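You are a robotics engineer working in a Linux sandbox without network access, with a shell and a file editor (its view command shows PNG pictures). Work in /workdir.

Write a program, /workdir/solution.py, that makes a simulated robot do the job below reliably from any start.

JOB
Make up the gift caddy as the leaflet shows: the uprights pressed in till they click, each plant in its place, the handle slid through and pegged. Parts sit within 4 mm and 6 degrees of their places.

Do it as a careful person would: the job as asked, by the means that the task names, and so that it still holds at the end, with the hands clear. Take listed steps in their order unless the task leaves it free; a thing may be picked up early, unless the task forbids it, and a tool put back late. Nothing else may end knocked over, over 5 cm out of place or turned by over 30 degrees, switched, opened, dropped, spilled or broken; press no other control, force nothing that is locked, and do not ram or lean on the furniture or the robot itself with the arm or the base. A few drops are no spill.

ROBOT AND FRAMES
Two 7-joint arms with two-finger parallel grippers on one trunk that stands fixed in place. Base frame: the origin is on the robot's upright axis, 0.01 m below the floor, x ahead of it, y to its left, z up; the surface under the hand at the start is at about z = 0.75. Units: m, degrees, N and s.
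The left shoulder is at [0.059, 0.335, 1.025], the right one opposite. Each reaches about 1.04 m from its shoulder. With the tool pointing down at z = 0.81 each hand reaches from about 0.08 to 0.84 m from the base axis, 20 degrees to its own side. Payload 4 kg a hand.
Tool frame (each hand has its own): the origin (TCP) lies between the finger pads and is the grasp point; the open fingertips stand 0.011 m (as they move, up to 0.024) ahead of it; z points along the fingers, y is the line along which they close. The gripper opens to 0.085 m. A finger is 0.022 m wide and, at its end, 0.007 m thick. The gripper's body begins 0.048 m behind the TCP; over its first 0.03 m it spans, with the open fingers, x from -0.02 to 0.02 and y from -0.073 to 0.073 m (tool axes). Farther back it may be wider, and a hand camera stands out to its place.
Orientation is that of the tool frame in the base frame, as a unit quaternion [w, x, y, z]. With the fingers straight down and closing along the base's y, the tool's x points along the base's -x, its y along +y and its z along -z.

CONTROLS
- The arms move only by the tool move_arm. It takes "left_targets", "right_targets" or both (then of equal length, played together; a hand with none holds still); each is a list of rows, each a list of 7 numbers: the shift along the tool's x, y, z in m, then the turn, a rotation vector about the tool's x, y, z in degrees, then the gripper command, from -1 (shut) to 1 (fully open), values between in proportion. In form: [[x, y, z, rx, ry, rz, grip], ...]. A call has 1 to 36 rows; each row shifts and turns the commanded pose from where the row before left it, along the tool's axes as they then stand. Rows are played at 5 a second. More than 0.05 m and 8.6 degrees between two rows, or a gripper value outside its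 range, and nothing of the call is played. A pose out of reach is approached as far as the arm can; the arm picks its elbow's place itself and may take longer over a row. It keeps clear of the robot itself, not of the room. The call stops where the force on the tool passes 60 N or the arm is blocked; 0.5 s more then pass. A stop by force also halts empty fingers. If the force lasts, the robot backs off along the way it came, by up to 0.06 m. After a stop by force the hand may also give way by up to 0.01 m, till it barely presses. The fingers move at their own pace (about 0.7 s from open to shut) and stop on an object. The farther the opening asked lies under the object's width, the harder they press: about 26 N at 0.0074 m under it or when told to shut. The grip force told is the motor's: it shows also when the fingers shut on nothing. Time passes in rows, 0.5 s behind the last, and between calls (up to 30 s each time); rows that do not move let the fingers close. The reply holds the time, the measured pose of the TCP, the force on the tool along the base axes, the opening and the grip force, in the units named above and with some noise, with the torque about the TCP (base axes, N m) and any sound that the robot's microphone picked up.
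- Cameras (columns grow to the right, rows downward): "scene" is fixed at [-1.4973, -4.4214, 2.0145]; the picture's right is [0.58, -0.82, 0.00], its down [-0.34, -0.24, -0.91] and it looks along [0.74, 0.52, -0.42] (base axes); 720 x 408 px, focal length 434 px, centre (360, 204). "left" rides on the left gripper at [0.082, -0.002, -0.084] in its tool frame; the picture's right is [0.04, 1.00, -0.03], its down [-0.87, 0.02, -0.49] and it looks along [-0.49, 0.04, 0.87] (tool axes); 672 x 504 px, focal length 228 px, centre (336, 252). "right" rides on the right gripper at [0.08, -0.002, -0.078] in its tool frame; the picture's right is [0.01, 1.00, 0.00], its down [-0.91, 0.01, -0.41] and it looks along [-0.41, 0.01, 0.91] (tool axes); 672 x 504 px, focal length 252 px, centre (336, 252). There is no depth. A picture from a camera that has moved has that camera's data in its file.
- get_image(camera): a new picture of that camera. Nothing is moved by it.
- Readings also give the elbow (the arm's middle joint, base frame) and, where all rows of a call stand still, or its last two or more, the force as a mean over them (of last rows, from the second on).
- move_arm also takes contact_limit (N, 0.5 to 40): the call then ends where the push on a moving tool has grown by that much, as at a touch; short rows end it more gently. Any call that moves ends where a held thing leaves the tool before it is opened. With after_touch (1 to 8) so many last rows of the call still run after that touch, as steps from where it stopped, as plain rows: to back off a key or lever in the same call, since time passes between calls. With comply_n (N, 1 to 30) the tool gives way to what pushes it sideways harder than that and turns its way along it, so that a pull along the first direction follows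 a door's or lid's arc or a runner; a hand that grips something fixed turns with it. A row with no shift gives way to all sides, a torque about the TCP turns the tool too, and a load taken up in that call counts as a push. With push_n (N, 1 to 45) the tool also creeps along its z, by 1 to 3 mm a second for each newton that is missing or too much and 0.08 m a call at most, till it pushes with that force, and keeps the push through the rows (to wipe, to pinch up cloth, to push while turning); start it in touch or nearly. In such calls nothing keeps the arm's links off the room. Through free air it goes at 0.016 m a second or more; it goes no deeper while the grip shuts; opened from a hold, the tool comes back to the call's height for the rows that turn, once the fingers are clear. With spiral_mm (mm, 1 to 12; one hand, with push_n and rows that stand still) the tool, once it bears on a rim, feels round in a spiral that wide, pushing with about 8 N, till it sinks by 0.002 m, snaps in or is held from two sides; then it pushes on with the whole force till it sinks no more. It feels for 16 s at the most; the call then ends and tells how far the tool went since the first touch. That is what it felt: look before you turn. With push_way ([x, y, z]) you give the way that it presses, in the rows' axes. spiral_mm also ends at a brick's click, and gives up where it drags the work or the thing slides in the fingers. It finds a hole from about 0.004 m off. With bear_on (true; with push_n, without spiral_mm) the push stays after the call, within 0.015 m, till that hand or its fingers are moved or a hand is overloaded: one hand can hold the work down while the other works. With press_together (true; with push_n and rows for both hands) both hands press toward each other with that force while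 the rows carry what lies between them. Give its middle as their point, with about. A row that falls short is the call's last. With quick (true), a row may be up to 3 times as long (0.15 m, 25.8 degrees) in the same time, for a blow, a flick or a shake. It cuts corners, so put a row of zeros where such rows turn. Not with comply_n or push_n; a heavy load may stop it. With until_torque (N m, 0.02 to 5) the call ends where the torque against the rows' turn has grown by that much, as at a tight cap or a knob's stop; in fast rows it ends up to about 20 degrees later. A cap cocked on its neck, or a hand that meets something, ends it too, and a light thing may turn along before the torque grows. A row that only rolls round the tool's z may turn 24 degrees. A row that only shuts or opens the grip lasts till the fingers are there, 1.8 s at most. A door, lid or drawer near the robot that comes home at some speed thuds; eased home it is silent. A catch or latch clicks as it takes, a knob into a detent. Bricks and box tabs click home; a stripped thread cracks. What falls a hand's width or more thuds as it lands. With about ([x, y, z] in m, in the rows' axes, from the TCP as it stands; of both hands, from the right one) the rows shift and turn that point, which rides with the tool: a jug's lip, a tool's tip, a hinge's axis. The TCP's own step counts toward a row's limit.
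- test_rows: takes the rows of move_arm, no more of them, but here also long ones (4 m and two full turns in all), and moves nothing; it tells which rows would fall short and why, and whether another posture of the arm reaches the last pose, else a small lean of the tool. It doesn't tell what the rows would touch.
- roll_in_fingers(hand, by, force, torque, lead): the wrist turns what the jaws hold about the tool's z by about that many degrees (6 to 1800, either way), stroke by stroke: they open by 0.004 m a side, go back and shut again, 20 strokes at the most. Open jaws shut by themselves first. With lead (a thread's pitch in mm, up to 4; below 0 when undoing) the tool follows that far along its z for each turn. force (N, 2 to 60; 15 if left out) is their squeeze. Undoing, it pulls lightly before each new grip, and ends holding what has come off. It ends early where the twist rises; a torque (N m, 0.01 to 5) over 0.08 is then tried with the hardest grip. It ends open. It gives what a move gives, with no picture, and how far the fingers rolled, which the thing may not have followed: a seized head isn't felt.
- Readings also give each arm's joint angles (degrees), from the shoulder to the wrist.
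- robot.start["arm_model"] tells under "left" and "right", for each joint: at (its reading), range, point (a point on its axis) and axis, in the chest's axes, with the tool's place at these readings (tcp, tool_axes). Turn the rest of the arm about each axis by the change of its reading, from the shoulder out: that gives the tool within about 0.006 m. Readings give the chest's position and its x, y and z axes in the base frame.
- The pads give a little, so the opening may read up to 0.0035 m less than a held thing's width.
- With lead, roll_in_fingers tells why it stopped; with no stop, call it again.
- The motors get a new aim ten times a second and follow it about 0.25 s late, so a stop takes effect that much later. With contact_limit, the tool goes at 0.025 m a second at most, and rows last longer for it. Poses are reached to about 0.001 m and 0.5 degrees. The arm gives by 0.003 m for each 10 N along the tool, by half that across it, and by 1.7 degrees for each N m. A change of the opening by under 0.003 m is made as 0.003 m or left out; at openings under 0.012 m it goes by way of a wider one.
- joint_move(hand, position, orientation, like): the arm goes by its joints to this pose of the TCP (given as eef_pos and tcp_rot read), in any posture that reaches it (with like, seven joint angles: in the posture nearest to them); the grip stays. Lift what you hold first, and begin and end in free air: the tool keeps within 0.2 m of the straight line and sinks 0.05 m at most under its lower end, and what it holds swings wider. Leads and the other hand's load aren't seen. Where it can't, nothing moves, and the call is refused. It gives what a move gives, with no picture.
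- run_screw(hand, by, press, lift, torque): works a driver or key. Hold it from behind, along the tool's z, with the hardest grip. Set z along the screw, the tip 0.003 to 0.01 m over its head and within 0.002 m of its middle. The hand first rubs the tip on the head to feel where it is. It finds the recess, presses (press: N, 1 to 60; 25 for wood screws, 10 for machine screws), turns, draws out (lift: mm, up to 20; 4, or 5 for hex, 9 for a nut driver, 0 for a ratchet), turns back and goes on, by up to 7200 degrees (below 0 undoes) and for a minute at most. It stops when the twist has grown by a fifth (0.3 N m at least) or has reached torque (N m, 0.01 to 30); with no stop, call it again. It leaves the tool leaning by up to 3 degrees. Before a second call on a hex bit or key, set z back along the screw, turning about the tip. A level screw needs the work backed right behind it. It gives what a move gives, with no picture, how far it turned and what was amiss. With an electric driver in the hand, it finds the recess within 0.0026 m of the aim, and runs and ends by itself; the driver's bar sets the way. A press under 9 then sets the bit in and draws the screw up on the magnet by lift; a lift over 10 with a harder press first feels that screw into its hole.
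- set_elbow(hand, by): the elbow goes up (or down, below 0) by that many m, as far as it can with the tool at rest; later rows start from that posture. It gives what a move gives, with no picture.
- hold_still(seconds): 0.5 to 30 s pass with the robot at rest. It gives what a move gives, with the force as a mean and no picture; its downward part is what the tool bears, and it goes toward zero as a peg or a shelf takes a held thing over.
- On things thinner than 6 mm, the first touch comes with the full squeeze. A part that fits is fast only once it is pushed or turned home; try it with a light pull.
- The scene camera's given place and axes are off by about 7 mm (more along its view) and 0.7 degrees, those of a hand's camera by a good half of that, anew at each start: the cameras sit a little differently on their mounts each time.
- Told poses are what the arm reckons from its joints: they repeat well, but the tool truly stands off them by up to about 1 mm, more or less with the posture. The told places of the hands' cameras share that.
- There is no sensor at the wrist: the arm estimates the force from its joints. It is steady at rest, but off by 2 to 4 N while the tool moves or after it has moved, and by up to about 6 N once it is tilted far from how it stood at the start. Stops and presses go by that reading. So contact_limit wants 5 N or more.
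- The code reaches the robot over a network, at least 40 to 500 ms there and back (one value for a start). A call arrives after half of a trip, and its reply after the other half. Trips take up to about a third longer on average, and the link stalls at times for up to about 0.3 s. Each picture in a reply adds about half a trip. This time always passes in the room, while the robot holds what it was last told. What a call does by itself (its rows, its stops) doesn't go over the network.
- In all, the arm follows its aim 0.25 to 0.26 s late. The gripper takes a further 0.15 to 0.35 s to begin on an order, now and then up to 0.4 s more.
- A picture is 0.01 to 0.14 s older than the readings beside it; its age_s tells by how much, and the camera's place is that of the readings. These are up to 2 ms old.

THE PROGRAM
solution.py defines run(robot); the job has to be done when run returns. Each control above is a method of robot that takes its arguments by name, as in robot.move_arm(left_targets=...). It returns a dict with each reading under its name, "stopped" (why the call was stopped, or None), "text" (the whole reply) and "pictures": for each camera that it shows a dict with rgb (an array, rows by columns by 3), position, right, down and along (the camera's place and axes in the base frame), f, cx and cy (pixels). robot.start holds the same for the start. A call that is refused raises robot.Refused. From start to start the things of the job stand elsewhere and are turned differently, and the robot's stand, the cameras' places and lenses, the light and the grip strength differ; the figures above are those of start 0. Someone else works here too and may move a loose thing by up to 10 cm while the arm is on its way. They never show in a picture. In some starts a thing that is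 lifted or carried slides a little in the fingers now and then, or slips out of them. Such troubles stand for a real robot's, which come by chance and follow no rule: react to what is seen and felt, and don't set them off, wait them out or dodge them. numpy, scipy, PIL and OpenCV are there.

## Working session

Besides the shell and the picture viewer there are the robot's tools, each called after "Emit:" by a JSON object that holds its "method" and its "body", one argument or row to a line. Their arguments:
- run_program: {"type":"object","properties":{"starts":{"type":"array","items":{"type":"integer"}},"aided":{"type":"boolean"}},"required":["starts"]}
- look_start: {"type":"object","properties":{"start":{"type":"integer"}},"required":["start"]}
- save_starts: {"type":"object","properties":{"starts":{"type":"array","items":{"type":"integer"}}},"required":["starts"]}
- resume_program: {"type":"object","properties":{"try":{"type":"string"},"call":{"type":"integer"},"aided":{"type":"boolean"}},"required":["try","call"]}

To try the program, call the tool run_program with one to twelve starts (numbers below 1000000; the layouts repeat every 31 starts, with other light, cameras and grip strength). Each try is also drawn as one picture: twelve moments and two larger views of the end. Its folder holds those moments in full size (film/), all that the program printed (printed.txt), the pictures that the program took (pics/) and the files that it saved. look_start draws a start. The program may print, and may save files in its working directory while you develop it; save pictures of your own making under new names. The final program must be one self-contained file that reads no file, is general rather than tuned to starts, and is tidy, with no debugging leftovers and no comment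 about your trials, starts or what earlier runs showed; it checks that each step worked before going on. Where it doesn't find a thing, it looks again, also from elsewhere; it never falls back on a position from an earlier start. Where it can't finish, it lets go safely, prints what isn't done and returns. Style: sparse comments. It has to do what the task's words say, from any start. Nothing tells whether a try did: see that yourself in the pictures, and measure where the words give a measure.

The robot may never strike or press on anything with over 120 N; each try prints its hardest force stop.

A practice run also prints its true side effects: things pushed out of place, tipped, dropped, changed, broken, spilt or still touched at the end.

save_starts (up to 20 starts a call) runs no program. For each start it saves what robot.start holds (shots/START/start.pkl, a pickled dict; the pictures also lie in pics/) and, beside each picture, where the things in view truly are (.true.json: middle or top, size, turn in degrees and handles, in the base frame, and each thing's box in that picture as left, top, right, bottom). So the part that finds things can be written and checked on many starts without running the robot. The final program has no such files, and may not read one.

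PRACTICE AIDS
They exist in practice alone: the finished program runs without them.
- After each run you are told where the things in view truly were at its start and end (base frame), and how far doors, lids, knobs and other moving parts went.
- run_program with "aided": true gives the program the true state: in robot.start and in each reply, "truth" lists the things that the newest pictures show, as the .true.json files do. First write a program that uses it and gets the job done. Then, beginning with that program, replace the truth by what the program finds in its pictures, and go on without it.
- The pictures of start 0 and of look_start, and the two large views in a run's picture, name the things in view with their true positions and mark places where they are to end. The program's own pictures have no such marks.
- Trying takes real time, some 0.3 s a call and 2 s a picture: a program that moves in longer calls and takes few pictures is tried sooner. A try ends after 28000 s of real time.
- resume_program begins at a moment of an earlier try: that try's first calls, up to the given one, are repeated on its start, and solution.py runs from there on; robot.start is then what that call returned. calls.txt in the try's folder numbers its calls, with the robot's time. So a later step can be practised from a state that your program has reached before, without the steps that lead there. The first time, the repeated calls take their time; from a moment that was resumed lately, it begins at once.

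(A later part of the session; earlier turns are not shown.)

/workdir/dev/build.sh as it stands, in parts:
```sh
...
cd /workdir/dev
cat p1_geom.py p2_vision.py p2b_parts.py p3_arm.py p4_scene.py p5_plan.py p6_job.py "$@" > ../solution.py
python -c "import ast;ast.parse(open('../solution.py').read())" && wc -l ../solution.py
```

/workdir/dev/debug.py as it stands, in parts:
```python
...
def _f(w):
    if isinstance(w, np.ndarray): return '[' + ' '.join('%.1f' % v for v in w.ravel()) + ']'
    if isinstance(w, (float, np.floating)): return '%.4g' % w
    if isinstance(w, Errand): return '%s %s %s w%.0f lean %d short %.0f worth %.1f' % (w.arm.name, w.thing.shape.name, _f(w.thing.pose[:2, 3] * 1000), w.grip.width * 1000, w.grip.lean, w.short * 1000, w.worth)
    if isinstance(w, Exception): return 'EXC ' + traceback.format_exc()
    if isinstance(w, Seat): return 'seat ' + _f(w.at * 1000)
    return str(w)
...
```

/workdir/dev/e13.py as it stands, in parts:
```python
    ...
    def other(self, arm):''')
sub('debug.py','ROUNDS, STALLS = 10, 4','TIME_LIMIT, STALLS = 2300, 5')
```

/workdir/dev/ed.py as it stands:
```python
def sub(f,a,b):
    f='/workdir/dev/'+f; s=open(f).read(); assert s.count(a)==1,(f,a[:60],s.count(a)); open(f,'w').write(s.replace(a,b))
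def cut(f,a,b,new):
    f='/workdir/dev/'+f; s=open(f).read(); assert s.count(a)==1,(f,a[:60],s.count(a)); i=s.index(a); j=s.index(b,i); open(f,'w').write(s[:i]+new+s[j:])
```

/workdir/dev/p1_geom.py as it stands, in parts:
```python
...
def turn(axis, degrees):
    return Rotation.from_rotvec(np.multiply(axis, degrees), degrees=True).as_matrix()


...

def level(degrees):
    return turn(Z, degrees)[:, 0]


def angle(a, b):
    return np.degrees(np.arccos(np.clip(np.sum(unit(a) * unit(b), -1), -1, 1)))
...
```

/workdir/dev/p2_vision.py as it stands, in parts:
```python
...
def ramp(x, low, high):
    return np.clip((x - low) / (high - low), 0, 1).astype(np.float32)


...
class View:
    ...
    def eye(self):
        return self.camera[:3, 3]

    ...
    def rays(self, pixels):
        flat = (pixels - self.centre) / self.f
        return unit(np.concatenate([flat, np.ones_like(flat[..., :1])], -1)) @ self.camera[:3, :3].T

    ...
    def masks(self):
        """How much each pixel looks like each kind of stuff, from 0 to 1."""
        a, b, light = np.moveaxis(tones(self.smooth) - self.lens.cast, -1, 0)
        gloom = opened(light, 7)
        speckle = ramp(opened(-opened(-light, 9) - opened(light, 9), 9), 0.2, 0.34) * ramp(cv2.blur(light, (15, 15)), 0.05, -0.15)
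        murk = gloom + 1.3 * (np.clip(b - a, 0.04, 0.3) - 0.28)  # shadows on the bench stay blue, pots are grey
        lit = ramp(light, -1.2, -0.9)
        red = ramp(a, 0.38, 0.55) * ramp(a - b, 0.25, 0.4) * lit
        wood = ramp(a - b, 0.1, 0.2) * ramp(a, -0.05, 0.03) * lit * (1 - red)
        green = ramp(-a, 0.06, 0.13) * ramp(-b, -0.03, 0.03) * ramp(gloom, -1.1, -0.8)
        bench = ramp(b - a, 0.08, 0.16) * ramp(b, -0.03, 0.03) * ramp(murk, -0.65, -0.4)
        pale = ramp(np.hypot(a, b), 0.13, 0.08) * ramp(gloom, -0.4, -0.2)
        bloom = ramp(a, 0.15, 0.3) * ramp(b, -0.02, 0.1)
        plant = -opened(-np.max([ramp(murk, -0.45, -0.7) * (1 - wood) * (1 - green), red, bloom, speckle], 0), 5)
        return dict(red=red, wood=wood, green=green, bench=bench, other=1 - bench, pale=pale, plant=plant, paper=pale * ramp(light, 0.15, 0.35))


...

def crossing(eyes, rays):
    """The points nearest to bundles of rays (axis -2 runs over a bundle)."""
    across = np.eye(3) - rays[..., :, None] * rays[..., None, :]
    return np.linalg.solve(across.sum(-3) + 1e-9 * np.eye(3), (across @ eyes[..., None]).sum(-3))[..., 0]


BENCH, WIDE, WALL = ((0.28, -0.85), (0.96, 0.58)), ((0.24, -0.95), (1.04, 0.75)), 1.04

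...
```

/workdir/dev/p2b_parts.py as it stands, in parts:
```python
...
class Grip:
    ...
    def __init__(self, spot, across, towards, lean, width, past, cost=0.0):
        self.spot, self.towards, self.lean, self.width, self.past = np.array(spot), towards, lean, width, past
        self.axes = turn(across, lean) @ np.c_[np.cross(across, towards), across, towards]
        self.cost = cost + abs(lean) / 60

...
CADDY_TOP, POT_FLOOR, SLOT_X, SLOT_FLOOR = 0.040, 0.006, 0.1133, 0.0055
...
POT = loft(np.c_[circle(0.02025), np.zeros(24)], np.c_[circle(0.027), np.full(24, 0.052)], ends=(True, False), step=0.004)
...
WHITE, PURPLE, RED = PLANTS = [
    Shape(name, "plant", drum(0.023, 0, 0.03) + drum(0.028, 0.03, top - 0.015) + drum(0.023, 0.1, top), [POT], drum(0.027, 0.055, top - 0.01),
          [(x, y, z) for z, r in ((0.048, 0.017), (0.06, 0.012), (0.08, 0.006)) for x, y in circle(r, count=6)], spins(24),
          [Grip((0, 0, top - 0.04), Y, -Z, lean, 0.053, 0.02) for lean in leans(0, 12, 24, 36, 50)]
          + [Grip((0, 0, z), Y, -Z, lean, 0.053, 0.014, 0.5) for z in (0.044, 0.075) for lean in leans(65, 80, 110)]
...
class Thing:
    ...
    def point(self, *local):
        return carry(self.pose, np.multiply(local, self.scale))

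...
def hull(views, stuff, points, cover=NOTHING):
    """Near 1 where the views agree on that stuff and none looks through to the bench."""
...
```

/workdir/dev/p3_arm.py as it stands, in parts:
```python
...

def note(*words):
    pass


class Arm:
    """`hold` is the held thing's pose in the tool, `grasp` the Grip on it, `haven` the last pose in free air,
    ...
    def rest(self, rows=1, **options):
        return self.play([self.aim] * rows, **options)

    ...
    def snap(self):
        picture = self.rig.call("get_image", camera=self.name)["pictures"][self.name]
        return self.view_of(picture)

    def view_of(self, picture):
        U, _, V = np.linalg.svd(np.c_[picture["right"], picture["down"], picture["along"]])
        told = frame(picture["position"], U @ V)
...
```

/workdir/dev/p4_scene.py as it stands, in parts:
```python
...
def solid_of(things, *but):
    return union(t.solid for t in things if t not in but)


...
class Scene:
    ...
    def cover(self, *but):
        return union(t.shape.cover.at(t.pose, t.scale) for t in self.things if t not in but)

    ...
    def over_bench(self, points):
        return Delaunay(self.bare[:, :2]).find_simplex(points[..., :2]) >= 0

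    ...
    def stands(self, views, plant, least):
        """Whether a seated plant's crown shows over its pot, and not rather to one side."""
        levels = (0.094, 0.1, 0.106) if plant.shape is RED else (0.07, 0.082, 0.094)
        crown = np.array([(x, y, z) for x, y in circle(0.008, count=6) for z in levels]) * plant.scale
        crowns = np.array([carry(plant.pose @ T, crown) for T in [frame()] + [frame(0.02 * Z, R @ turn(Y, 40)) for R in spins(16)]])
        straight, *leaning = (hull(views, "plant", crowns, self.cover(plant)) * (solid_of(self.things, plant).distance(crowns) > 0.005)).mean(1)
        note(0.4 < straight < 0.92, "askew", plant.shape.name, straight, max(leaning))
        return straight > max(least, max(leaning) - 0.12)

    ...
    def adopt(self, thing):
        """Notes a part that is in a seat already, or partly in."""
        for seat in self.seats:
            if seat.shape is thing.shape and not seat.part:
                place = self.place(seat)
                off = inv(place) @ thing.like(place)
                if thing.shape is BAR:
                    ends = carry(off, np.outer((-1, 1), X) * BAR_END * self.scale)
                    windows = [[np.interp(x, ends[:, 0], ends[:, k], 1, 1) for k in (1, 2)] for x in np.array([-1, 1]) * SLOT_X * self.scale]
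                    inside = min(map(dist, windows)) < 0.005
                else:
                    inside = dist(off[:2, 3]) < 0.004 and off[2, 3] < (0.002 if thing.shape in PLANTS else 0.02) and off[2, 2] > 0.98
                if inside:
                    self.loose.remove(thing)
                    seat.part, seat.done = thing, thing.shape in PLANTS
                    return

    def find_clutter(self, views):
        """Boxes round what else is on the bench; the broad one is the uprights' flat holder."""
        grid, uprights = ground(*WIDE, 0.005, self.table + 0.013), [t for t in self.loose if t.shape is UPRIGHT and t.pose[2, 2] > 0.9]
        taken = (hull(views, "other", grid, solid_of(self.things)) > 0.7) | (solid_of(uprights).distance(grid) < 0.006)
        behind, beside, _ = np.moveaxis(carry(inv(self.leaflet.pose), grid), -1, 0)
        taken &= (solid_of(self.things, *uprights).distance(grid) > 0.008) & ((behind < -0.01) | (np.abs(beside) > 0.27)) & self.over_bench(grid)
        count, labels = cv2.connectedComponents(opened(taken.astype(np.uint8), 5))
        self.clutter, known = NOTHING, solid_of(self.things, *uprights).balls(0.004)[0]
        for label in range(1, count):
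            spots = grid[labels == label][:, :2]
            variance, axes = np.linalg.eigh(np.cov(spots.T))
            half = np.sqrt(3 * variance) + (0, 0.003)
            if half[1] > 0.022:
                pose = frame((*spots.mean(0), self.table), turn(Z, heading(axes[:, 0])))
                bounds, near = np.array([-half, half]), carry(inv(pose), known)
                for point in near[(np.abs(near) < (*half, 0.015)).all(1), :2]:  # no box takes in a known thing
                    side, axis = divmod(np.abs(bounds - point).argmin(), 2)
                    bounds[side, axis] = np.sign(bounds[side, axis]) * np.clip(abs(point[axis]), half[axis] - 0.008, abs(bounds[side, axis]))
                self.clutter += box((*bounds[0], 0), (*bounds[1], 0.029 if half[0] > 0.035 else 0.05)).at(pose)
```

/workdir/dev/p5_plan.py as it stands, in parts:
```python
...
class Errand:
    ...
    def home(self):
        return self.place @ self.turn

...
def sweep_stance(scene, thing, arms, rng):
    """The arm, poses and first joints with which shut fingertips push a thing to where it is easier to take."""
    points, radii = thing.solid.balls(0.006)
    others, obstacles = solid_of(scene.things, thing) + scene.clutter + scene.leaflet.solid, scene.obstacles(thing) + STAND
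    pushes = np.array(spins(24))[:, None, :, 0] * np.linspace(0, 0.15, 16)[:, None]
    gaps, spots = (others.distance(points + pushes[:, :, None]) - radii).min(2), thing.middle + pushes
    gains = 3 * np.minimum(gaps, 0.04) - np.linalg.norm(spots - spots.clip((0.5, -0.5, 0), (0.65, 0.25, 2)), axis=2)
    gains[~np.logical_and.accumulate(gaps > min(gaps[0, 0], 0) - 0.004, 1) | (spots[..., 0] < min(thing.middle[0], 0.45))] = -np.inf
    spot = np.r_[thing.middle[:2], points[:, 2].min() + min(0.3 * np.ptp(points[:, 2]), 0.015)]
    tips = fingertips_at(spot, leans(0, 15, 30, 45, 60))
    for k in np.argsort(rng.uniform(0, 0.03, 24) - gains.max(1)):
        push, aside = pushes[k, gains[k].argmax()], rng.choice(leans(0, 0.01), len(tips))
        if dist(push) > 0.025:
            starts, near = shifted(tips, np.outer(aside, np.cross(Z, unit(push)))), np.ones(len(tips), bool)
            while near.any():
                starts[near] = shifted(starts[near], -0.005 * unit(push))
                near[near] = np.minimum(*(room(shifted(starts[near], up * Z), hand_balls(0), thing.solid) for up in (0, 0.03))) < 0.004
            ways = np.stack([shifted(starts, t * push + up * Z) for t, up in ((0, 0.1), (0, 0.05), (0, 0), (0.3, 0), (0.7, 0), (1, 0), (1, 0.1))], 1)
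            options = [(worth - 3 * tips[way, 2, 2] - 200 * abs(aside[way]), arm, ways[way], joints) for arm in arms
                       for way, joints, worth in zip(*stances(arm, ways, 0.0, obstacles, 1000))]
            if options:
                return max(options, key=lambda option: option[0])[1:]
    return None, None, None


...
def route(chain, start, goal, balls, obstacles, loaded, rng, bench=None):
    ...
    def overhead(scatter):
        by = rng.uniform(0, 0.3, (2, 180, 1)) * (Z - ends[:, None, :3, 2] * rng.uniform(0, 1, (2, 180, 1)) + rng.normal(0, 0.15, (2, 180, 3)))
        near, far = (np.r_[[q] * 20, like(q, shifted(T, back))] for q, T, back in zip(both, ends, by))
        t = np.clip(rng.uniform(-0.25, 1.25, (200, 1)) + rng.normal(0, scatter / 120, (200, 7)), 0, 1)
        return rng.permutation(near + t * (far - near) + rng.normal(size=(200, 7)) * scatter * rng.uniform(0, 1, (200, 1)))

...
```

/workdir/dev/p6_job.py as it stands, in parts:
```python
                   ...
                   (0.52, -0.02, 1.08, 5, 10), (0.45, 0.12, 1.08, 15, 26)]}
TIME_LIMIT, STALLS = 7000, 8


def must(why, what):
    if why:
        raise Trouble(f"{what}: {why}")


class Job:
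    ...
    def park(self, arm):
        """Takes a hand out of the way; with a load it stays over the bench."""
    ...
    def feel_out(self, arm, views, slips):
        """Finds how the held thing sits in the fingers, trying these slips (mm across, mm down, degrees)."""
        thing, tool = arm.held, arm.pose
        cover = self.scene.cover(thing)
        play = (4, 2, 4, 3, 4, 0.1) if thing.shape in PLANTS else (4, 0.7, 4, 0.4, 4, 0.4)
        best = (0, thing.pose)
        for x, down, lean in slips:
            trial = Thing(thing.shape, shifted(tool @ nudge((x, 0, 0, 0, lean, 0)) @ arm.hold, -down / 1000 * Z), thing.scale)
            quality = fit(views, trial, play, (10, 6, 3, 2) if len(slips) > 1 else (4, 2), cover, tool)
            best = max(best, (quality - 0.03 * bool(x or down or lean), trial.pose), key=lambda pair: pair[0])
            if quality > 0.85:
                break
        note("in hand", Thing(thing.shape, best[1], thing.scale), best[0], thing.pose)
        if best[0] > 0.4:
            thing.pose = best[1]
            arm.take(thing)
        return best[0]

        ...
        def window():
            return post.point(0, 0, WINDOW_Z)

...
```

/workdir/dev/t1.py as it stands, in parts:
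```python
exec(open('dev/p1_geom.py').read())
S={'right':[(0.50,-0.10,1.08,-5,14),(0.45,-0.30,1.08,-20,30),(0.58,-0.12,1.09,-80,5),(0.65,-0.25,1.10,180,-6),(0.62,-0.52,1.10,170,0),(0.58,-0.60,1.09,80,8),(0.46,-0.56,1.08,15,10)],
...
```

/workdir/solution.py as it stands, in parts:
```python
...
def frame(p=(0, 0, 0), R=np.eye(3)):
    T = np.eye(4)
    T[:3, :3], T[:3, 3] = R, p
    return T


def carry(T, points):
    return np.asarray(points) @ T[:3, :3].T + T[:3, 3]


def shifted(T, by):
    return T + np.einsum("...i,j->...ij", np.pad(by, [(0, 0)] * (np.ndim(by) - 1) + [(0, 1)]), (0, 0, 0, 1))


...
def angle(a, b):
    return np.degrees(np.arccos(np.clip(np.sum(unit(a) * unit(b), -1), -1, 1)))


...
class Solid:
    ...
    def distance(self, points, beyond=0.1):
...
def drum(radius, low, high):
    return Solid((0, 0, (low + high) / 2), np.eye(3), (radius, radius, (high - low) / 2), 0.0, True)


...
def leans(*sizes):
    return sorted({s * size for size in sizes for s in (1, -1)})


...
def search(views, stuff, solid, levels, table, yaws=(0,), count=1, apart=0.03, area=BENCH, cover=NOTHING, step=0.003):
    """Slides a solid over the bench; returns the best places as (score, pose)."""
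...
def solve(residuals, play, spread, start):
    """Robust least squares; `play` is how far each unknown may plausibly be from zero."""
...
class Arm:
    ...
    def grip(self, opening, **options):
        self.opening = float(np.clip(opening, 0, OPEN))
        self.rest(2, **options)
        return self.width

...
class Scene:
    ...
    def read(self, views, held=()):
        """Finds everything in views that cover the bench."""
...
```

```bash
cd /workdir/dev && sed -n 291,540p p6_job.py
```

```text
            self.aim_at_seat(errand, self.views_of_load(errand), SLID)
        raise Trouble(f"the {thing.shape.name} doesn't go in")

    def press(self, seat):
        """Presses on a part's top with the shut fingertips, harder and harder till it is home."""
        part, scene = seat.part, self.scene
        top = part.point(0, 0, part.shape.size[2])
        arm, goal, joints = press_stance(self.arms, top, scene.obstacles(part) + STAND)
        must(not arm and "out of reach", f"pressing the {part.shape.name}")
        self.park(self.other(arm))
        self.travel(arm, shifted(goal, 0.06 * Z), joints)
        arm.opening = OPEN
        self.verify(seat, [self.look(arm)])
        arm.grip(0.0)
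        self.rig.heard.clear()
        must(arm.line(shifted(goal, part.point(0, 0, part.shape.size[2] + 0.008) - top), 0.02), "coming over the part")
        arm.shift(-0.03 * Z, 0.004, contact_limit=6, loaded=True)
        for force in (15, 25, 35, 45, 45) if part.shape is UPRIGHT else (8,):
            if not self.rig.clicked:
                why = arm.rest(6, push_n=force, push_way=[float(v) for v in -arm.pose[2, :3]], loaded=True)
                note("push", force, why, arm.force, self.rig.heard)
        arm.aim = arm.pose
        seat.done = True
        scene.settle_in(seat)
        must(arm.line(arm.haven, 0.015), "drawing back")
        self.inspect(arm, seat)
        must(not seat.done and "it still stands proud", f"the {part.shape.name}")

    def sweep(self, thing):
        """Pushes a thing that no grip reaches out into the open."""
        arm, way, joints = sweep_stance(self.scene, thing, self.arms, self.rng)
        must(not arm and "out of reach", f"the {thing.shape.name}")
        note("SWEEP", arm.name, way[2, :3, 3] * 1000, (way[-1] - way[0])[:3, 3] * 1000, angle(way[0, :3, 2], -Z))
        self.park(self.other(arm))
        self.travel(arm, way[0], joints)
        arm.grip(0.0)
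        arm.feel(way[2], 0.005)
        must(dist(arm.pose[:3, 3], way[2, :3, 3]) > 0.005 and "something is in the way", f"reaching behind the {thing.shape.name}")
        arm.feel(way[-2], 0.003)
        arm.haven = shifted(arm.pose, 0.1 * Z)

    def inspect(self, arm, seat):
        """Checks a part that the hand has just left; the handle and its pegs take a look from the side."""
        bar_seat, arm.opening = self.scene.bar_seat, OPEN
        if seat.shape not in (BAR, PEG):
            return self.verify(seat, [self.look(arm)])
        side = np.sign(carry(inv(bar_seat.part.pose), arm.pose[:3, 3])[0])
        probes = np.array([bar_seat.part.point(side * x, 0, z) for x, z in ((0.16, 0), (0.15, 0.013), (BAR_HOLE, 0.03))])
        out = side * bar_seat.part.pose[:3, 0]
        view = self.watch(arm, probes, lambda d: -4 * np.abs(d @ out - 0.1) - 4 * np.abs(d[:, 2] - 0.55), NOTHING)
        for each in dict.fromkeys((bar_seat, seat)):
            self.verify(each, [view])

    def verify(self, seat, views):
        scene = self.scene
        self.refit(views, scene.caddy)
        for view in views if seat.shape is BAR else ():
            slot = min((s for s in scene.seats if s.shape is UPRIGHT), key=lambda s: dist(scene.place(s)[:3, 3], views[0].focus))
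            post = Thing(UPRIGHT, scene.place(slot), scene.scale)
            register(view, post.near(post.point(0, 0, WINDOW_Z), 0.05), scene.cover(slot.part))
        if not scene.check(views, seat):
            raise Trouble(f"the {seat.shape.name} isn't in its seat")

    def thread(self, errand):
        """Slides the held handle through the windows that lie ahead of it, and home."""
        arm, bar, scene = errand.arm, errand.thing, self.scene
        if bar in scene.loose:
            self.park(self.other(arm))
            self.travel(arm, errand.home @ frame(-BAR_RUN * bar.scale * X) @ inv(arm.hold), errand.joints)
        posts = sorted((t for t in scene.fitted if t.shape is UPRIGHT), key=lambda t: t.middle @ errand.home[:3, 0])
        for post, behind in zip(posts, (None, posts[0])):
            if (post.middle - bar.point(BAR_END, 0, 0)) @ errand.home[:3, 0] > 0:
                self.enter(errand, post, behind)
        axis = bar.pose[:3, 0]
        must(arm.shift(axis * ((errand.home - bar.pose)[:3, 3] @ axis - errand.short), 0.005, loaded=True), "sliding the handle home")

    def enter(self, errand, post, behind):
        """Gets the handle's tip into an upright's window."""
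        arm, bar, scene, viewer = errand.arm, errand.thing, self.scene, self.other(errand.arm)
        axis, tip = errand.home[:3, 0], np.array([BAR_END * bar.scale, 0, 0])

        def window():
            return post.point(0, 0, WINDOW_Z)

        def gap():
            return (window() - carry(bar.pose, tip)) @ axis

        def measure(views, slips):
            self.refit(views, scene.caddy)
            head, cover = post.near(window(), 0.08), scene.cover(post)
            must(fit(views, head, (2, 2, 2, 0.1, 0.1, 0.3), (7, 4, 2), cover, frame(window())) < 0.3 and "not found", "the window")
            note("post", head, 1, post.pose)
            post.pose = head.pose
            for view in views:
                register(view, head, cover)
            before = bar.pose
            must(self.feel_out(arm, views, slips) < 0.5 and "it can't be made out in the fingers", "the handle")
            bar.pose = shifted(bar.pose, axis * ((before - bar.pose)[:3, 3] @ axis))
            if slips is SLID:
                fit_bar(views, bar, scene.cover(bar), window())
            arm.take(bar)

        self.park(viewer) if behind else None
        must(arm.shift(bar.pose[:3, 0] * (gap() - 0.02), 0.012, loaded=True), "sliding the handle")
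        probes = carry(frame(window(), errand.home[:3, :3]), [(x, y, z) for x in (-0.012, -0.03) for y, z in ((0, 0.011), (0.009, 0), (-0.009, 0))])
        sweep = union((hand_solid(0.03) + HAND_FITTINGS).at(shifted(arm.pose, t * axis)) for t in (0.04, 0.08))
        for _ in range(3):
            views = [self.watch(viewer, probes, lambda d: -3 * d[:, 2] - 2 * np.abs(d @ axis + 0.4), sweep)]
            first = unit(np.cross(axis, views[0].eye - window()))
            views.append(self.watch(viewer, probes, lambda d: 4 * np.abs(d @ first) - 3.6 - 2 * np.abs(d @ axis + 0.3), sweep))
            measure(views + [arm.snap()] if abs(unit(views[1].eye - window()) @ first) < 0.4 else views, SLID)
            if behind:
                pivot = behind.point(0, 0, WINDOW_Z)
                pivot = bar.pose[:3, 3] + bar.pose[:3, 0] * ((pivot - bar.pose[:3, 3]) @ bar.pose[:3, 0])
                goal = frame(pivot, swing(bar.pose[:3, 0], window() - pivot)) @ frame(-pivot) @ bar.pose
            else:
                goal = frame(window() - axis * (gap() + tip[0]), errand.home[:3, :3])
            note("tip", (carry(goal, tip) - carry(bar.pose, tip)) * 1000, rotvec(goal[:3, :3] @ bar.pose[:3, :3].T))
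            if behind:
                why = arm.line(goal @ inv(bar.pose) @ arm.aim, 0.02, 4, loaded=True)
            else:
                why = arm.close_in(shifted(goal, (gap() - 0.009) * axis) @ inv(arm.hold), carry(arm.hold, tip), axis)
            must(why, "aiming the handle")
            arm.feel(shifted(arm.aim, bar.pose[:3, 0] * (gap() + 0.002)), 0.003)
            measure([viewer.snap()], STILL)
            note("in", gap() * 1000)
            if gap() < 0.002:
                return
            must(arm.shift(bar.pose[:3, 0] * (gap() - 0.02), 0.005, loaded=True), "drawing the handle back")
        raise Trouble("the handle doesn't go into the window")

    # ---- the order of work

    def choose(self):
        """The best way to fill the hardest of the seats whose turn it is."""
        scene, due = self.scene, self.scene.due
        astray = self.held or [t for t in scene.loose if scene.caddy.solid.distance(t.middle * (1, 1, 0) + scene.table * Z) < 0.005]
        for thing in scene.loose if not scene.fitted and not astray else ():
            errand = hemmed_in(scene, thing, self.arms) and relay(scene, thing, [], self.arms, self.rng)
            if errand and errand.arm:
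                return errand
        best = None
        for seat in best_order(scene, self.arms):
            errands = [Errand(scene, thing, seat).plan(self.arms) for thing in astray[:1] or scene.loose
                       if thing.shape is seat.shape and not seat.part and (self.stalls < 3 or not self.held)]
            best = max((errand for errand in errands + [best] if errand and errand.arm), key=lambda errand: errand.worth, default=None)
            if best and (best.plain or best.worth > 3.5 or self.held):
                return best
        awkward = astray[:1] or list(self.rng.permutation([t for t in scene.loose if t.shape in [seat.shape for seat in due]]))
        for thing in awkward:
            if not best or thing is best.thing:
                errand = relay(scene, thing, [seat for seat in due if seat.shape is thing.shape], self.arms, self.rng)
                if errand and errand.arm and (not best or errand.spot[2, 2] > 0.99):
                    return errand
        if not best and awkward and not self.held and self.stalls > 1:
            self.sweep(awkward[0])
        must(not best and ("no way to take it" if awkward else "not found"), f"the {(awkward or due)[0].shape.name}")
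        return best

    def advance(self):
        scene = self.scene
        seat = next((seat for seat in scene.due if seat.part), None)
        if seat and seat.shape is not BAR and not self.held:
            return self.press(seat)
        errand = Stroke(scene, seat.part, seat).plan(self.arms) if seat and not self.held else self.choose()
        must(not errand.arm and "out of reach", f"the {errand.thing.shape.name}")
        note("PLAN", errand, errand.seat)
        if not self.held:
            self.fetch(errand)
        self.rig.heard.clear()
        (self.thread if errand.sliding else self.lower)(errand)
        self.release(errand)
        if not errand.seat:
            self.stalls = min(self.stalls, 1)
            return self.survey()
        self.inspect(errand.arm, errand.seat)
        self.stalls = 0

    def back_off(self):
        """Takes the hands out of the work after a setback."""
        for arm in self.arms:
            arm.aim = arm.pose
            if arm.haven is not None and dist(arm.pose[:3, 3], arm.haven[:3, 3]) > 0.01:
                if arm.held is self.scene.bar_seat.part or not arm.held:
                    arm.let_go(min(arm.width + 0.016, OPEN))
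                    arm.haven = raised(arm.pose, np.clip(self.scene.table + 0.26 - arm.pose[2, 3], 0.05, 0.15))
                arm.line(arm.haven, 0.02)
            arm.haven = None

    def finished(self):
        if self.rig.popped and not self.held:  # an upright may have come out of its catch
            self.rig.popped = False
            for seat in self.scene.seats:
                seat.done &= seat.shape is not UPRIGHT
        return not self.scene.due

    def work(self):
        """Takes step after step; looks the bench over anew after each setback, and at the end."""
        while self.in_time:
            try:
                self.back_off()
                if self.stalls != 1 or not self.held:
                    self.survey()
                if self.finished():
                    return
                while not self.finished() and self.in_time:
                    self.advance()
            except Exception as trouble:
                print(f"Setback: {trouble}")
                note(not isinstance(trouble, Trouble), trouble)
                self.stalls += 1
                for arm in self.arms:
                    arm.mishaps.append(arm.bound)
                if self.stalls == STALLS:
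                    return

    def run(self):
        for arm in self.arms:
            arm.shift((1.1 - arm.pose[2, 3]) * Z)
        self.work()
        for arm in self.arms:
            with suppress(Exception):
                self.back_off()
                if arm.held:
                    errand = relay(self.scene, arm.held, [], self.arms, self.rng)
                    self.travel(arm, errand.tool(errand.lift), errand.joints)
                    arm.shift(-(errand.lift + 0.02) * Z, 0.005, contact_limit=6)
                    self.release(errand)
        for arm in self.arms:
            with suppress(Exception):
                self.park(arm)
        undone = [f"{seat.shape.name} (step {seat.step})" for seat in self.scene.seats if not seat.done]
        print("Not in place: " + ", ".join(undone) if undone else "The gift caddy is made up.")


STILL = [(0, 0, 0)]
SLID = list(itertools.product((0, -8, 8), (0, 8, 16), (0, -5, 5))) + [(0, 24, 0), (0, 32, 0)]
SWUNG = SLID + list(itertools.product((0,), (0, 10), leans(10, 18, 26, 34, 42, 50, 60)))


def run(robot):
    Job(robot).run()
```

```bash
cd /workdir/runs && for d in 047_*; do echo "== $d $(tail -1 $d/log.txt)"; grep -E "TROUBLE|EXC|SWEEP|stray" $d/log.txt | cut -c1-150; done
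```

```text
== 047_start100 734 1374 END cpu 163 11111111111
606 1102 TROUBLE no view of the work
== 047_start101 548 1050 END cpu 121.4 11111111111
264 472 TROUBLE the white heather slipped out of the fingers
== 047_start102 610 1199 END cpu 138.9 11111111111
222 406 TROUBLE the white heather isn't where it was
391 733 TROUBLE the fingers didn't close on the handle
== 047_start103 827 1694 END cpu 224.4 11111111111
299 553 TROUBLE the red cyclamen slipped out of the fingers
343 638 stray red cyclamen q1.00 d [0.0 0.0 0.0] [0.0 0.0 0.0] err [0.3 -0.8 1.3] tilt 83
374 726 TROUBLE the red cyclamen can't be made out in the fingers
415 829 TROUBLE the red cyclamen has turned in the fingers
594 1201 TROUBLE the handle is gone from its place
== 047_start104 488 845 END cpu 92.93 11111111111
== 047_start105 500 866 END cpu 100.7 11111111111
== 047_start106 570 1196 END cpu 117.4 11111111111
246 472 TROUBLE the purple heather slipped out of the fingers
== 047_start107 503 983 END cpu 100 11111111111
== 047_start108 505 945 END cpu 103 11111111111
== 047_start97 962 2082 END cpu 377.6 11111111111
146 283 TROUBLE the white heather slipped out of the fingers
189 369 stray white heather q1.00 d [0.0 0.0 0.0] [0.0 0.0 0.0] err [1.1 0.3 0.4] tilt 37
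356 683 TROUBLE the white heather is gone from its place
399 772 stray white heather q1.00 d [0.0 0.0 0.0] [0.0 0.0 0.0] err [1.1 -1.5 0.6] tilt 83
462 912 TROUBLE the white heather slipped out of the fingers
506 999 stray white heather q1.00 d [0.0 0.0 0.0] [0.0 0.0 0.0] err [0.8 -1.9 0.5] tilt 83
506 999 TROUBLE the white heather: no way to take it
550 1123 stray white heather q1.00 d [0.0 0.0 0.0] [0.0 0.0 0.0] err [0.6 -2.0 0.7] tilt 83
550 1123 SWEEP left [802.1 48.3 781.6] [-125.6 33.6 0.0] 30
556 1176 TROUBLE the white heather: no way to take it
603 1280 stray white heather q1.00 d [0.0 0.0 0.0] [0.0 0.0 0.0] err [0.1 -2.3 1.4] tilt 83
726 1553 TROUBLE the white heather has turned in the fingers
== 047_start98 630 1314 END cpu 145 11111111111
427 860 TROUBLE the peg slipped out of the fingers
== 047_start99 501 940 END cpu 106.9 11111111111
```

```bash
cd /workdir/runs && awk '$1>=555 && $1<=690' 047_start100/log.txt | cut -c1-170 | grep -v "^[0-9]* [0-9]* check \(white\|red\|purple\)" | head -70; echo; awk '$1>=380 && $1<=392' 047_start102/log.txt | cut -c1-170
```

```text
562 1018 feel False 0.8046 [-0.5 -2.3 0.2]
563 1020 grip 20.7 20.7 40.6
571 1032 watch left [-131.7 45.9 12.0]
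571 1032 check handle q0.77 d [0.7 -0.0 -1.2] [-0.1 0.1 -0.2] err [1.3 0.9 -2.3] tilt 0
571 1032 off [1.6 1.4 -2.2]
571 1032 PLAN right peg [587.2 -712.4] w16 lean 45 short 0 worth 3.9 seat [-133.0 0.0 148.8]
577 1061 refit peg q1.00 d [-0.7 2.1 0.0] [-0.0 0.0 -0.0] err [-0.4 -0.3 -1.0] tilt 0
580 1064 refit peg q1.00 d [-0.2 -0.1 0.1] [-0.0 0.0 -0.0] err [-0.6 -0.4 -0.9] tilt 0
582 1067 feel False -0.8197 [0.2 -0.2 -0.3]
583 1069 grip 16.1 16.56 41.3
593 1086 watch left [-129.1 19.2 50.7]
593 1086 refit caddy q0.51 d [-1.0 0.3 -0.0] [0.0 -0.0 -0.8] err [-0.9 0.4 -0.7] tilt 0
593 1086 refit caddy q0.43 d [-0.5 1.4 -0.0] [-0.0 0.0 -0.6] err [-1.5 1.8 -0.8] tilt 0
593 1086 check handle q0.81 d [-0.4 -0.3 1.2] [0.0 -0.0 0.8] err [-0.7 2.3 -1.1] tilt 0
593 1086 off [1.9 1.0 -1.0]
593 1086 in hand peg q0.81 d [0.2 3.2 0.1] [-0.8 -0.0 -0.0] err [0.4 1.8 -1.1] tilt 0
593 1086 miss [-1.1 -1.6] 58.91
598 1090 refit caddy q0.55 d [-1.2 0.5 -0.1] [-0.0 0.0 0.2] err [-2.7 2.3 -0.8] tilt 0
598 1090 refit caddy q0.53 d [-0.3 0.0 -0.1] [-0.0 0.0 -0.1] err [-2.9 2.3 -0.9] tilt 0
598 1090 check handle q0.78 d [1.1 -0.1 -0.5] [-0.3 0.1 -0.5] err [-1.0 2.7 -1.7] tilt 0
598 1090 off [2.0 2.1 -1.4]
598 1090 in hand peg q0.61 d [0.1 0.6 -0.8] [0.4 -0.1 0.0] err [-0.2 3.0 -2.0] tilt 1
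598 1090 miss [0.8 -0.1] 40.35
602 1095 poise [0.3 0.0 -0.2]
603 1098 feel False 3.794 [-1.8 -0.7 6.5]
603 1098 down -0.02493
606 1102 TROUBLE no view of the work
649 1187 check upright q0.87 d [0.6 1.2 -0.8] [0.2 -0.1 -0.3] err [1.0 -1.2 -1.0] tilt 0
649 1187 off [-0.7 -0.0 0.9]
649 1187 check upright q0.88 d [-0.6 -0.9 0.7] [0.3 -0.0 -0.2] err [1.3 -1.8 -0.1] tilt 0
649 1187 off [-2.1 0.1 1.3]
649 1187 check handle q0.75 d [-2.5 0.7 1.5] [0.1 0.0 -0.6] err [0.9 -1.9 -0.3] tilt 0
649 1187 off [1.4 -0.4 0.0]
649 1187 check peg q0.77 d [0.6 0.7 0.6] [0.1 -0.3 0.0] err [1.6 -1.6 -0.7] tilt 0
649 1187 off [-0.7 0.6 -1.2]
649 1187 found red [7.0]
649 1187 PLAN right peg [644.8 -526.7] w16 lean 12 short 0 worth 4.5 seat [133.0 0.0 148.8]
654 1216 refit peg q1.00 d [-0.6 0.2 -0.0] [0.0 -0.0 0.0] err [0.2 -1.4 -1.1] tilt 0
657 1218 refit peg q0.96 d [-0.1 0.6 -0.2] [0.0 0.0 -0.1] err [0.0 -0.8 -1.2] tilt 0
659 1222 feel False -0.5765 [-1.3 -2.3 1.4]
660 1223 grip 16.1 16.56 40.7
671 1241 watch left [-134.2 167.8 82.5]
671 1241 refit caddy q0.70 d [-1.1 1.3 -0.5] [0.0 -0.0 -0.2] err [0.3 -0.6 -1.4] tilt 0
671 1241 refit caddy q0.77 d [-0.2 0.3 -0.3] [0.0 -0.0 0.2] err [0.2 -0.3 -1.8] tilt 0
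671 1241 check handle q0.90 d [0.7 -0.4 -1.4] [-0.0 -0.1 -0.0] err [0.3 -0.7 -2.5] tilt 0
671 1241 off [1.7 0.3 -1.4]
671 1241 in hand peg q0.86 d [-0.5 0.2 0.1] [0.6 0.2 0.0] err [0.2 -0.5 -0.9] tilt 1
671 1241 miss [-0.0 0.8] 62.2
676 1244 refit caddy q0.75 d [0.1 -0.1 -0.3] [0.0 -0.0 -0.0] err [0.3 -0.4 -2.1] tilt 0
676 1244 refit caddy q0.76 d [0.1 -0.1 -0.2] [0.0 -0.0 0.0] err [0.3 -0.5 -2.3] tilt 0
676 1244 check handle q0.92 d [0.3 -0.8 -0.5] [0.0 -0.1 0.0] err [0.7 -1.8 -3.6] tilt 0
676 1244 off [2.5 0.6 -1.9]
676 1244 in hand peg q0.88 d [0.7 -1.1 -1.1] [-0.4 0.1 0.0] err [0.3 -1.9 -1.5] tilt 1
676 1244 miss [0.2 -0.4] 39.74
680 1250 poise [0.4 0.2 -0.4]
681 1252 feel False 4.036 [-2.4 -0.3 4.9]
681 1252 down 0.4442
688 1265 watch right [-107.9 -73.9 50.0]
688 1265 check handle q0.94 d [0.2 1.5 0.6] [0.1 0.0 0.3] err [0.9 -0.3 -3.0] tilt 0
688 1265 off [1.0 0.7 -1.3]
688 1265 check peg q0.88 d [-0.3 0.1 0.0] [-0.2 0.3 -0.0] err [1.1 -0.7 -2.2] tilt 0
688 1265 off [-0.1 -0.3 -0.4]

385 724 refit handle q1.00 d [-0.0 0.4 -0.1] [0.0 -0.0 0.0] err [-0.2 0.8 0.2] tilt 0
388 728 refit handle q0.99 d [0.2 -0.3 -0.0] [-0.0 -0.0 0.0] err [-0.1 0.5 0.2] tilt 0
390 731 feel False -0.552 [-0.1 -0.3 -0.7]
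391 733 grip 0 16.93 16.4
391 733 TROUBLE the fingers didn't close on the handle
```

```bash
cd /workdir/dev && python - <<'E'
from ed import sub, cut
sub('p1_geom.py','''def level(degrees):
    return turn(Z, degrees)[:, 0]


''','')
sub('p2_vision.py','''def crossing(eyes, rays):
    """The points nearest to bundles of rays (axis -2 runs over a bundle)."""
    across = np.eye(3) - rays[..., :, None] * rays[..., None, :]
    return np.linalg.solve(across.sum(-3) + 1e-9 * np.eye(3), (across @ eyes[..., None]).sum(-3))[..., 0]


''','')
sub('p3_arm.py','''        return self.view_of(picture)

    def view_of(self, picture):
''','')
sub('p6_job.py','''        self.park(viewer) if behind else None
''','''        if behind:
            self.park(viewer)
''')
sub('p6_job.py','why = arm.rest(6, push_n','arm.rest(6, push_n')
sub('p6_job.py','note("push", force, why, arm.force','note("push", force, arm.force')
sub('p6_job.py','''STILL = [(0, 0, 0)]
SLID = list(itertools.product((0, -8, 8), (0, 8, 16), (0, -5, 5))) + [(0, 24, 0), (0, 32, 0)]
SWUNG = SLID + list(itertools.product((0,), (0, 10), leans(10, 18, 26, 34, 42, 50, 60)))


''','')
sub('p6_job.py','''TIME_LIMIT, STALLS = 7000, 8
''','''TIME_LIMIT, STALLS = 7000, 8

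# ways in which a thing may have slipped in the fingers: mm across, mm down, degrees
STILL = [(0, 0, 0)]
SLID = list(itertools.product((0, -8, 8), (0, 8, 16), (0, -5, 5))) + [(0, 24, 0), (0, 32, 0)]
SWUNG = SLID + list(itertools.product((0,), (0, 10), leans(10, 18, 26, 34, 42, 50, 60)))
''')
sub('p6_job.py','trying these slips (mm across, mm down, degrees)."""','trying these slips."""')
E
cat > final.py <<'E'
import ast, re, collections
src = ''.join(open(f'/workdir/dev/{p}.py').read() for p in 'p1_geom p2_vision p2b_parts p3_arm p4_scene p5_plan p6_job'.split())
src = src.replace('def note(*words):\n    pass\n\n\n', '')
src = ''.join(l for l in src.splitlines(True) if not l.lstrip().startswith('note('))
tree = ast.parse(src)
open('/workdir/solution.py', 'w').write(src)
words = collections.Counter(re.findall(r'\w+', re.sub(r'""".*?"""', '', src, flags=re.S)))
defs = {n.name for n in ast.walk(tree) if isinstance(n, (ast.FunctionDef, ast.ClassDef))}
defs |= {n.id for n in ast.walk(tree) if isinstance(n, ast.Name) and isinstance(n.ctx, ast.Store)}
defs |= {a.asname or a.name for n in ast.walk(tree) if isinstance(n, (ast.Import, ast.ImportFrom)) for a in n.names}
print('once:', [d for d in defs if words[d] < 2])
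loads = {n.attr for n in ast.walk(tree) if isinstance(n, ast.Attribute) and isinstance(n.ctx, ast.Load)}
print('attrs never read:', {n.attr for n in ast.walk(tree) if isinstance(n, ast.Attribute) and isinstance(n.ctx, ast.Store)} - loads)
for f in ast.walk(tree):
    if isinstance(f, ast.FunctionDef):
        st = {n.id for n in ast.walk(f) if isinstance(n, ast.Name) and isinstance(n.ctx, ast.Store)} | {a.arg for a in f.args.args}
        ld = {n.id for n in ast.walk(f) if isinstance(n, ast.Name) and isinstance(n.ctx, ast.Load)}
        if st - ld - {'_', 'self'}: print('unused in', f.name, st - ld - {'_', 'self'})
L = src.splitlines()
print(len(L), 'lines; long:', [(i + 1, len(l)) for i, l in enumerate(L) if len(l) > 140])
print([l.strip() for l in L if re.search(r'\b(truth|open\(|pickle|note\()', l)])
E
python final.py; python -m pyflakes ../solution.py 2>&1 | head -3; grep -n "#" ../solution.py | cut -c1-200
```

```text
once: ['__add__']
attrs never read: {'lean'}
2202 lines; long: [(359, 144), (519, 142), (1171, 144), (1306, 141), (1320, 145), (1332, 141), (1427, 142), (1565, 149), (1640, 142), (2074, 148)]
[]
python3.13: No module named pyflakes
22:# ---------------------------------------------------------------- geometry
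151:# ---------------------------------------------------------------- the robot's shape and reach
277:# ---------------------------------------------------------------- pictures
350:        murk = gloom + 1.3 * (np.clip(b - a, 0.04, 0.3) - 0.28)  # shadows on the bench stay blue, pots are grey
392:# ---------------------------------------------------------------- the kit's shapes, at their nominal size
566:# ---------------------------------------------------------------- finding things
579:        weight *= behind < WALL if stuff == "wood" else 1  # the brick wall looks like wood
581:        weight *= behind > 0.21 if stuff == "plant" else 1  # and the robot's stand is as dark as a pot
803:# ---------------------------------------------------------------- the arms
1013:# ---------------------------------------------------------------- the scene
1330:                for point in near[(np.abs(near) < (*half, 0.015)).all(1), :2]:  # no box takes in a known thing
1336:# ---------------------------------------------------------------- planning
1686:# ---------------------------------------------------------------- the job
1694:# ways in which a thing may have slipped in the fingers: mm across, mm down, degrees
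1725:    # ---- moving about
1755:    # ---- looking
1831:    # ---- handling
1912:        as_gripped = (arm.pose @ inv(arm.grasp.pose(thing.scale)) - errand.home)[2, 3]  # a plant may have slid down since
2099:    # ---- the order of work
2157:        if self.rig.popped and not self.held:  # an upright may have come out of its catch
```

```bash
cd /workdir/dev && python - <<'E'
from ed import sub, cut
sub('p2b_parts.py','self.spot, self.towards, self.lean, self.width, self.past = np.array(spot), towards, lean, width, past','self.spot, self.towards, self.width, self.past = np.array(spot), towards, width, past')
sub('debug.py',"w.grip.lean,","angle(w.grip.axes[:, 2], w.grip.towards),")
sub('p2_vision.py','''        return dict(red=red, wood=wood, green=green, bench=bench, other=1 - bench, pale=pale, plant=plant, paper=pale * ramp(light, 0.15, 0.35))
''','''        paper = pale * ramp(light, 0.15, 0.35)
        return dict(red=red, wood=wood, green=green, bench=bench, other=1 - bench, pale=pale, plant=plant, paper=paper)
''')
sub('p2b_parts.py','''drum(0.023, 0.1, top), [POT], drum(0.027, 0.055, top - 0.01),
''','''drum(0.023, 0.1, top), [POT],
          drum(0.027, 0.055, top - 0.01),
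''')
sub('p4_scene.py','''        straight, *leaning = (hull(views, "plant", crowns, self.cover(plant)) * (solid_of(self.things, plant).distance(crowns) > 0.005)).mean(1)
''','''        free = solid_of(self.things, plant).distance(crowns) > 0.005
        straight, *leaning = (hull(views, "plant", crowns, self.cover(plant)) * free).mean(1)
''')
sub('p4_scene.py','''                    windows = [[np.interp(x, ends[:, 0], ends[:, k], 1, 1) for k in (1, 2)] for x in np.array([-1, 1]) * SLOT_X * self.scale]
''','''                    windows = [[np.interp(x * self.scale, ends[:, 0], ends[:, k], 1, 1) for k in (1, 2)] for x in (-SLOT_X, SLOT_X)]
''')
sub('p4_scene.py','''        taken &= (solid_of(self.things, *uprights).distance(grid) > 0.008) & ((behind < -0.01) | (np.abs(beside) > 0.27)) & self.over_bench(grid)
''','''        taken &= (solid_of(self.things, *uprights).distance(grid) > 0.008) & self.over_bench(grid)
        taken &= (behind < -0.01) | (np.abs(beside) > 0.27)
''')
sub('p4_scene.py','''                    bounds[side, axis] = np.sign(bounds[side, axis]) * np.clip(abs(point[axis]), half[axis] - 0.008, abs(bounds[side, axis]))
''','''                    bound = bounds[side, axis]
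                    bounds[side, axis] = np.sign(bound) * np.clip(abs(point[axis]), half[axis] - 0.008, abs(bound))
''')
sub('p5_plan.py','''            ways = np.stack([shifted(starts, t * push + up * Z) for t, up in ((0, 0.1), (0, 0.05), (0, 0), (0.3, 0), (0.7, 0), (1, 0), (1, 0.1))], 1)
''','''            stops = (0, 0.1), (0, 0.05), (0, 0), (0.3, 0), (0.7, 0), (1, 0), (1, 0.1)
            ways = np.stack([shifted(starts, t * push + up * Z) for t, up in stops], 1)
''')
sub('p5_plan.py','''        by = rng.uniform(0, 0.3, (2, 180, 1)) * (Z - ends[:, None, :3, 2] * rng.uniform(0, 1, (2, 180, 1)) + rng.normal(0, 0.15, (2, 180, 3)))
''','''        size = rng.uniform(0, 0.3, (2, 180, 1))
        by = size * (Z - ends[:, None, :3, 2] * rng.uniform(0, 1, (2, 180, 1)) + rng.normal(0, 0.15, (2, 180, 3)))
''')
sub('p6_job.py','''        probes = carry(frame(window(), errand.home[:3, :3]), [(x, y, z) for x in (-0.012, -0.03) for y, z in ((0, 0.011), (0.009, 0), (-0.009, 0))])
''','''        probes = carry(frame(window(), errand.home[:3, :3]),
                       [(x, y, z) for x in (-0.012, -0.03) for y, z in ((0, 0.011), (0.009, 0), (-0.009, 0))])
''')
E
python final.py; mkdir -p bak/final1 && cp p*.py debug.py final.py ../solution.py bak/final1/; cd .. && python -c "import solution; print('ok')"; rm -rf __pycache__
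```

```text
once: ['__add__']
attrs never read: set()
2210 lines; long: [(1432, 142)]
[]
ok
```

Emit:
{"method": "run_program", "body": {
  "starts": [109,110]
}}

```text
start 109: the program ran to its end; ended at 1557 s after 810 calls; force stops 0; side effects: none; picture: runs/048_start109/film.png
truly, at the start (base frame, m): plant caddy middle [0.634, -0.137, 0.757], turned -102.0 degrees; mini heather middle [0.721, 0.253, 0.808], turned 37.0 degrees; mini cyclamen middle [0.822, 0.11, 0.797], turned 165.0 degrees; mini heather middle [0.465, 0.287, 0.805], turned 156.0 degrees; mini heather middle [0.488, -0.004, 0.805], turned -93.0 degrees; mini cyclamen middle [0.563, 0.268, 0.797], turned 51.0 degrees; mini heather middle [0.619, 0.092, 0.808], turned -138.0 degrees; handle peg middle [0.405, -0.434, 0.758], turned -89.0 degrees; handle peg middle [0.748, -0.285, 0.758], turned -43.0 degrees; handle bar middle [0.463, -0.217, 0.746], turned 78.0 degrees; handle upright middle [0.591, -0.323, 0.838], turned 67.0 degrees; handle upright middle [0.564, -0.386, 0.838], turned 67.0 degrees; parts holder middle [0.56, -0.395, 0.749], turned -113.0 degrees
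truly, at the end (base frame, m): plant caddy middle [0.634, -0.137, 0.757], turned -102.0 degrees; mini heather middle [0.602, -0.059, 0.815], turned 10.0 degrees; mini cyclamen middle [0.59, -0.128, 0.803], turned 174.0 degrees; mini heather middle [0.575, -0.196, 0.812], turned 78.0 degrees; mini heather middle [0.693, -0.077, 0.812], turned -136.0 degrees; mini cyclamen middle [0.678, -0.148, 0.803], turned 55.0 degrees; mini heather middle [0.666, -0.216, 0.815], turned 109.0 degrees; handle peg middle [0.662, 0.0, 0.913], turned -101.0 degrees; handle bar middle [0.634, -0.136, 0.908], turned -102.0 degrees; handle upright middle [0.658, -0.021, 0.84], turned 78.0 degrees; handle upright middle [0.61, -0.253, 0.84], turned 78.0 degrees; corner cap middle [0.437, -1.03, 0.849], turned -95.0 degrees
truly, parts that move: card punnet right front ear turns from 90 (shut) to 0 (open) degrees: 0 at the start, 0 to 0 on the way, 0 at the end; card punnet right inner wall turns from 90 (shut) to 0 (open) degrees: -0 at the start, -0 to -0 on the way, -0 at the end; card punnet right wall top turns from 90 (shut) to 0 (open) degrees: -0 at the start, -0 to -0 on the way, -0 at the end; card punnet right outer wall turns from 90 (shut) to 0 (open) degrees: 0 at the start, 0 to 0 on the way, 0 at the end; card punnet right back ear turns from 90 (shut) to 0 (open) degrees: -0 at the start, -0 to -0 on the way, -0 at the end
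Setback: the red cyclamen slipped out of the fingers
Setback: the red cyclamen can't be made out in the fingers
Setback: the red cyclamen can't be made out in the fingers
The gift caddy is made up.

start 110: the program ran to its end; ended at 858 s after 481 calls; force stops 0; side effects: none; picture: runs/048_start110/film.png
truly, at the start (base frame, m): plant caddy middle [0.639, -0.117, 0.75], turned 3.0 degrees; mini heather middle [0.77, 0.221, 0.799], turned 45.0 degrees; mini cyclamen middle [0.472, 0.192, 0.788], turned 92.0 degrees; mini heather middle [0.537, 0.266, 0.796], turned -154.0 degrees; mini heather middle [0.553, 0.119, 0.796], turned -79.0 degrees; mini cyclamen middle [0.709, 0.07, 0.788], turned -52.0 degrees; mini heather middle [0.583, 0.025, 0.799], turned 138.0 degrees; handle peg middle [0.548, -0.415, 0.751], turned -66.0 degrees; handle peg middle [0.644, -0.54, 0.751], turned 154.0 degrees; handle bar middle [0.447, -0.195, 0.74], turned -90.0 degrees; handle upright middle [0.703, -0.349, 0.827], turned 82.0 degrees; handle upright middle [0.694, -0.412, 0.827], turned 82.0 degrees
truly, at the end (base frame, m): plant caddy middle [0.639, -0.117, 0.75], turned 3.0 degrees; mini heather middle [0.702, -0.07, 0.804], turned 33.0 degrees; mini cyclamen middle [0.642, -0.162, 0.794], turned 65.0 degrees; mini heather middle [0.572, -0.078, 0.802], turned -178.0 degrees; mini heather middle [0.709, -0.156, 0.802], turned -90.0 degrees; mini cyclamen middle [0.638, -0.074, 0.794], turned -62.0 degrees; mini heather middle [0.574, -0.164, 0.804], turned 140.0 degrees; handle peg middle [0.77, -0.111, 0.897], turned -18.0 degrees; handle peg middle [0.509, -0.124, 0.897], turned 82.0 degrees; handle bar middle [0.639, -0.117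, 0.892], turned 3.0 degrees; handle upright middle [0.75, -0.112, 0.829], turned 3.0 degrees; handle upright middle [0.528, -0.123, 0.829], turned -177.0 degrees; baby pumpkin middle [0.518, 0.713, 0.749], turned 66.0 degrees
truly, parts that move: card punnet right inner wall turns from 90 (shut) to 0 (open) degrees: -0 at the start, -0 to -0 on the way, -0 at the end; card punnet right wall top turns from 90 (shut) to 0 (open) degrees: -0 at the start, -0 to -0 on the way, -0 at the end; card punnet right outer wall turns from 90 (shut) to 0 (open) degrees: 0 at the start, 0 to 0 on the way, 0 at the end
The gift caddy is made up.
```

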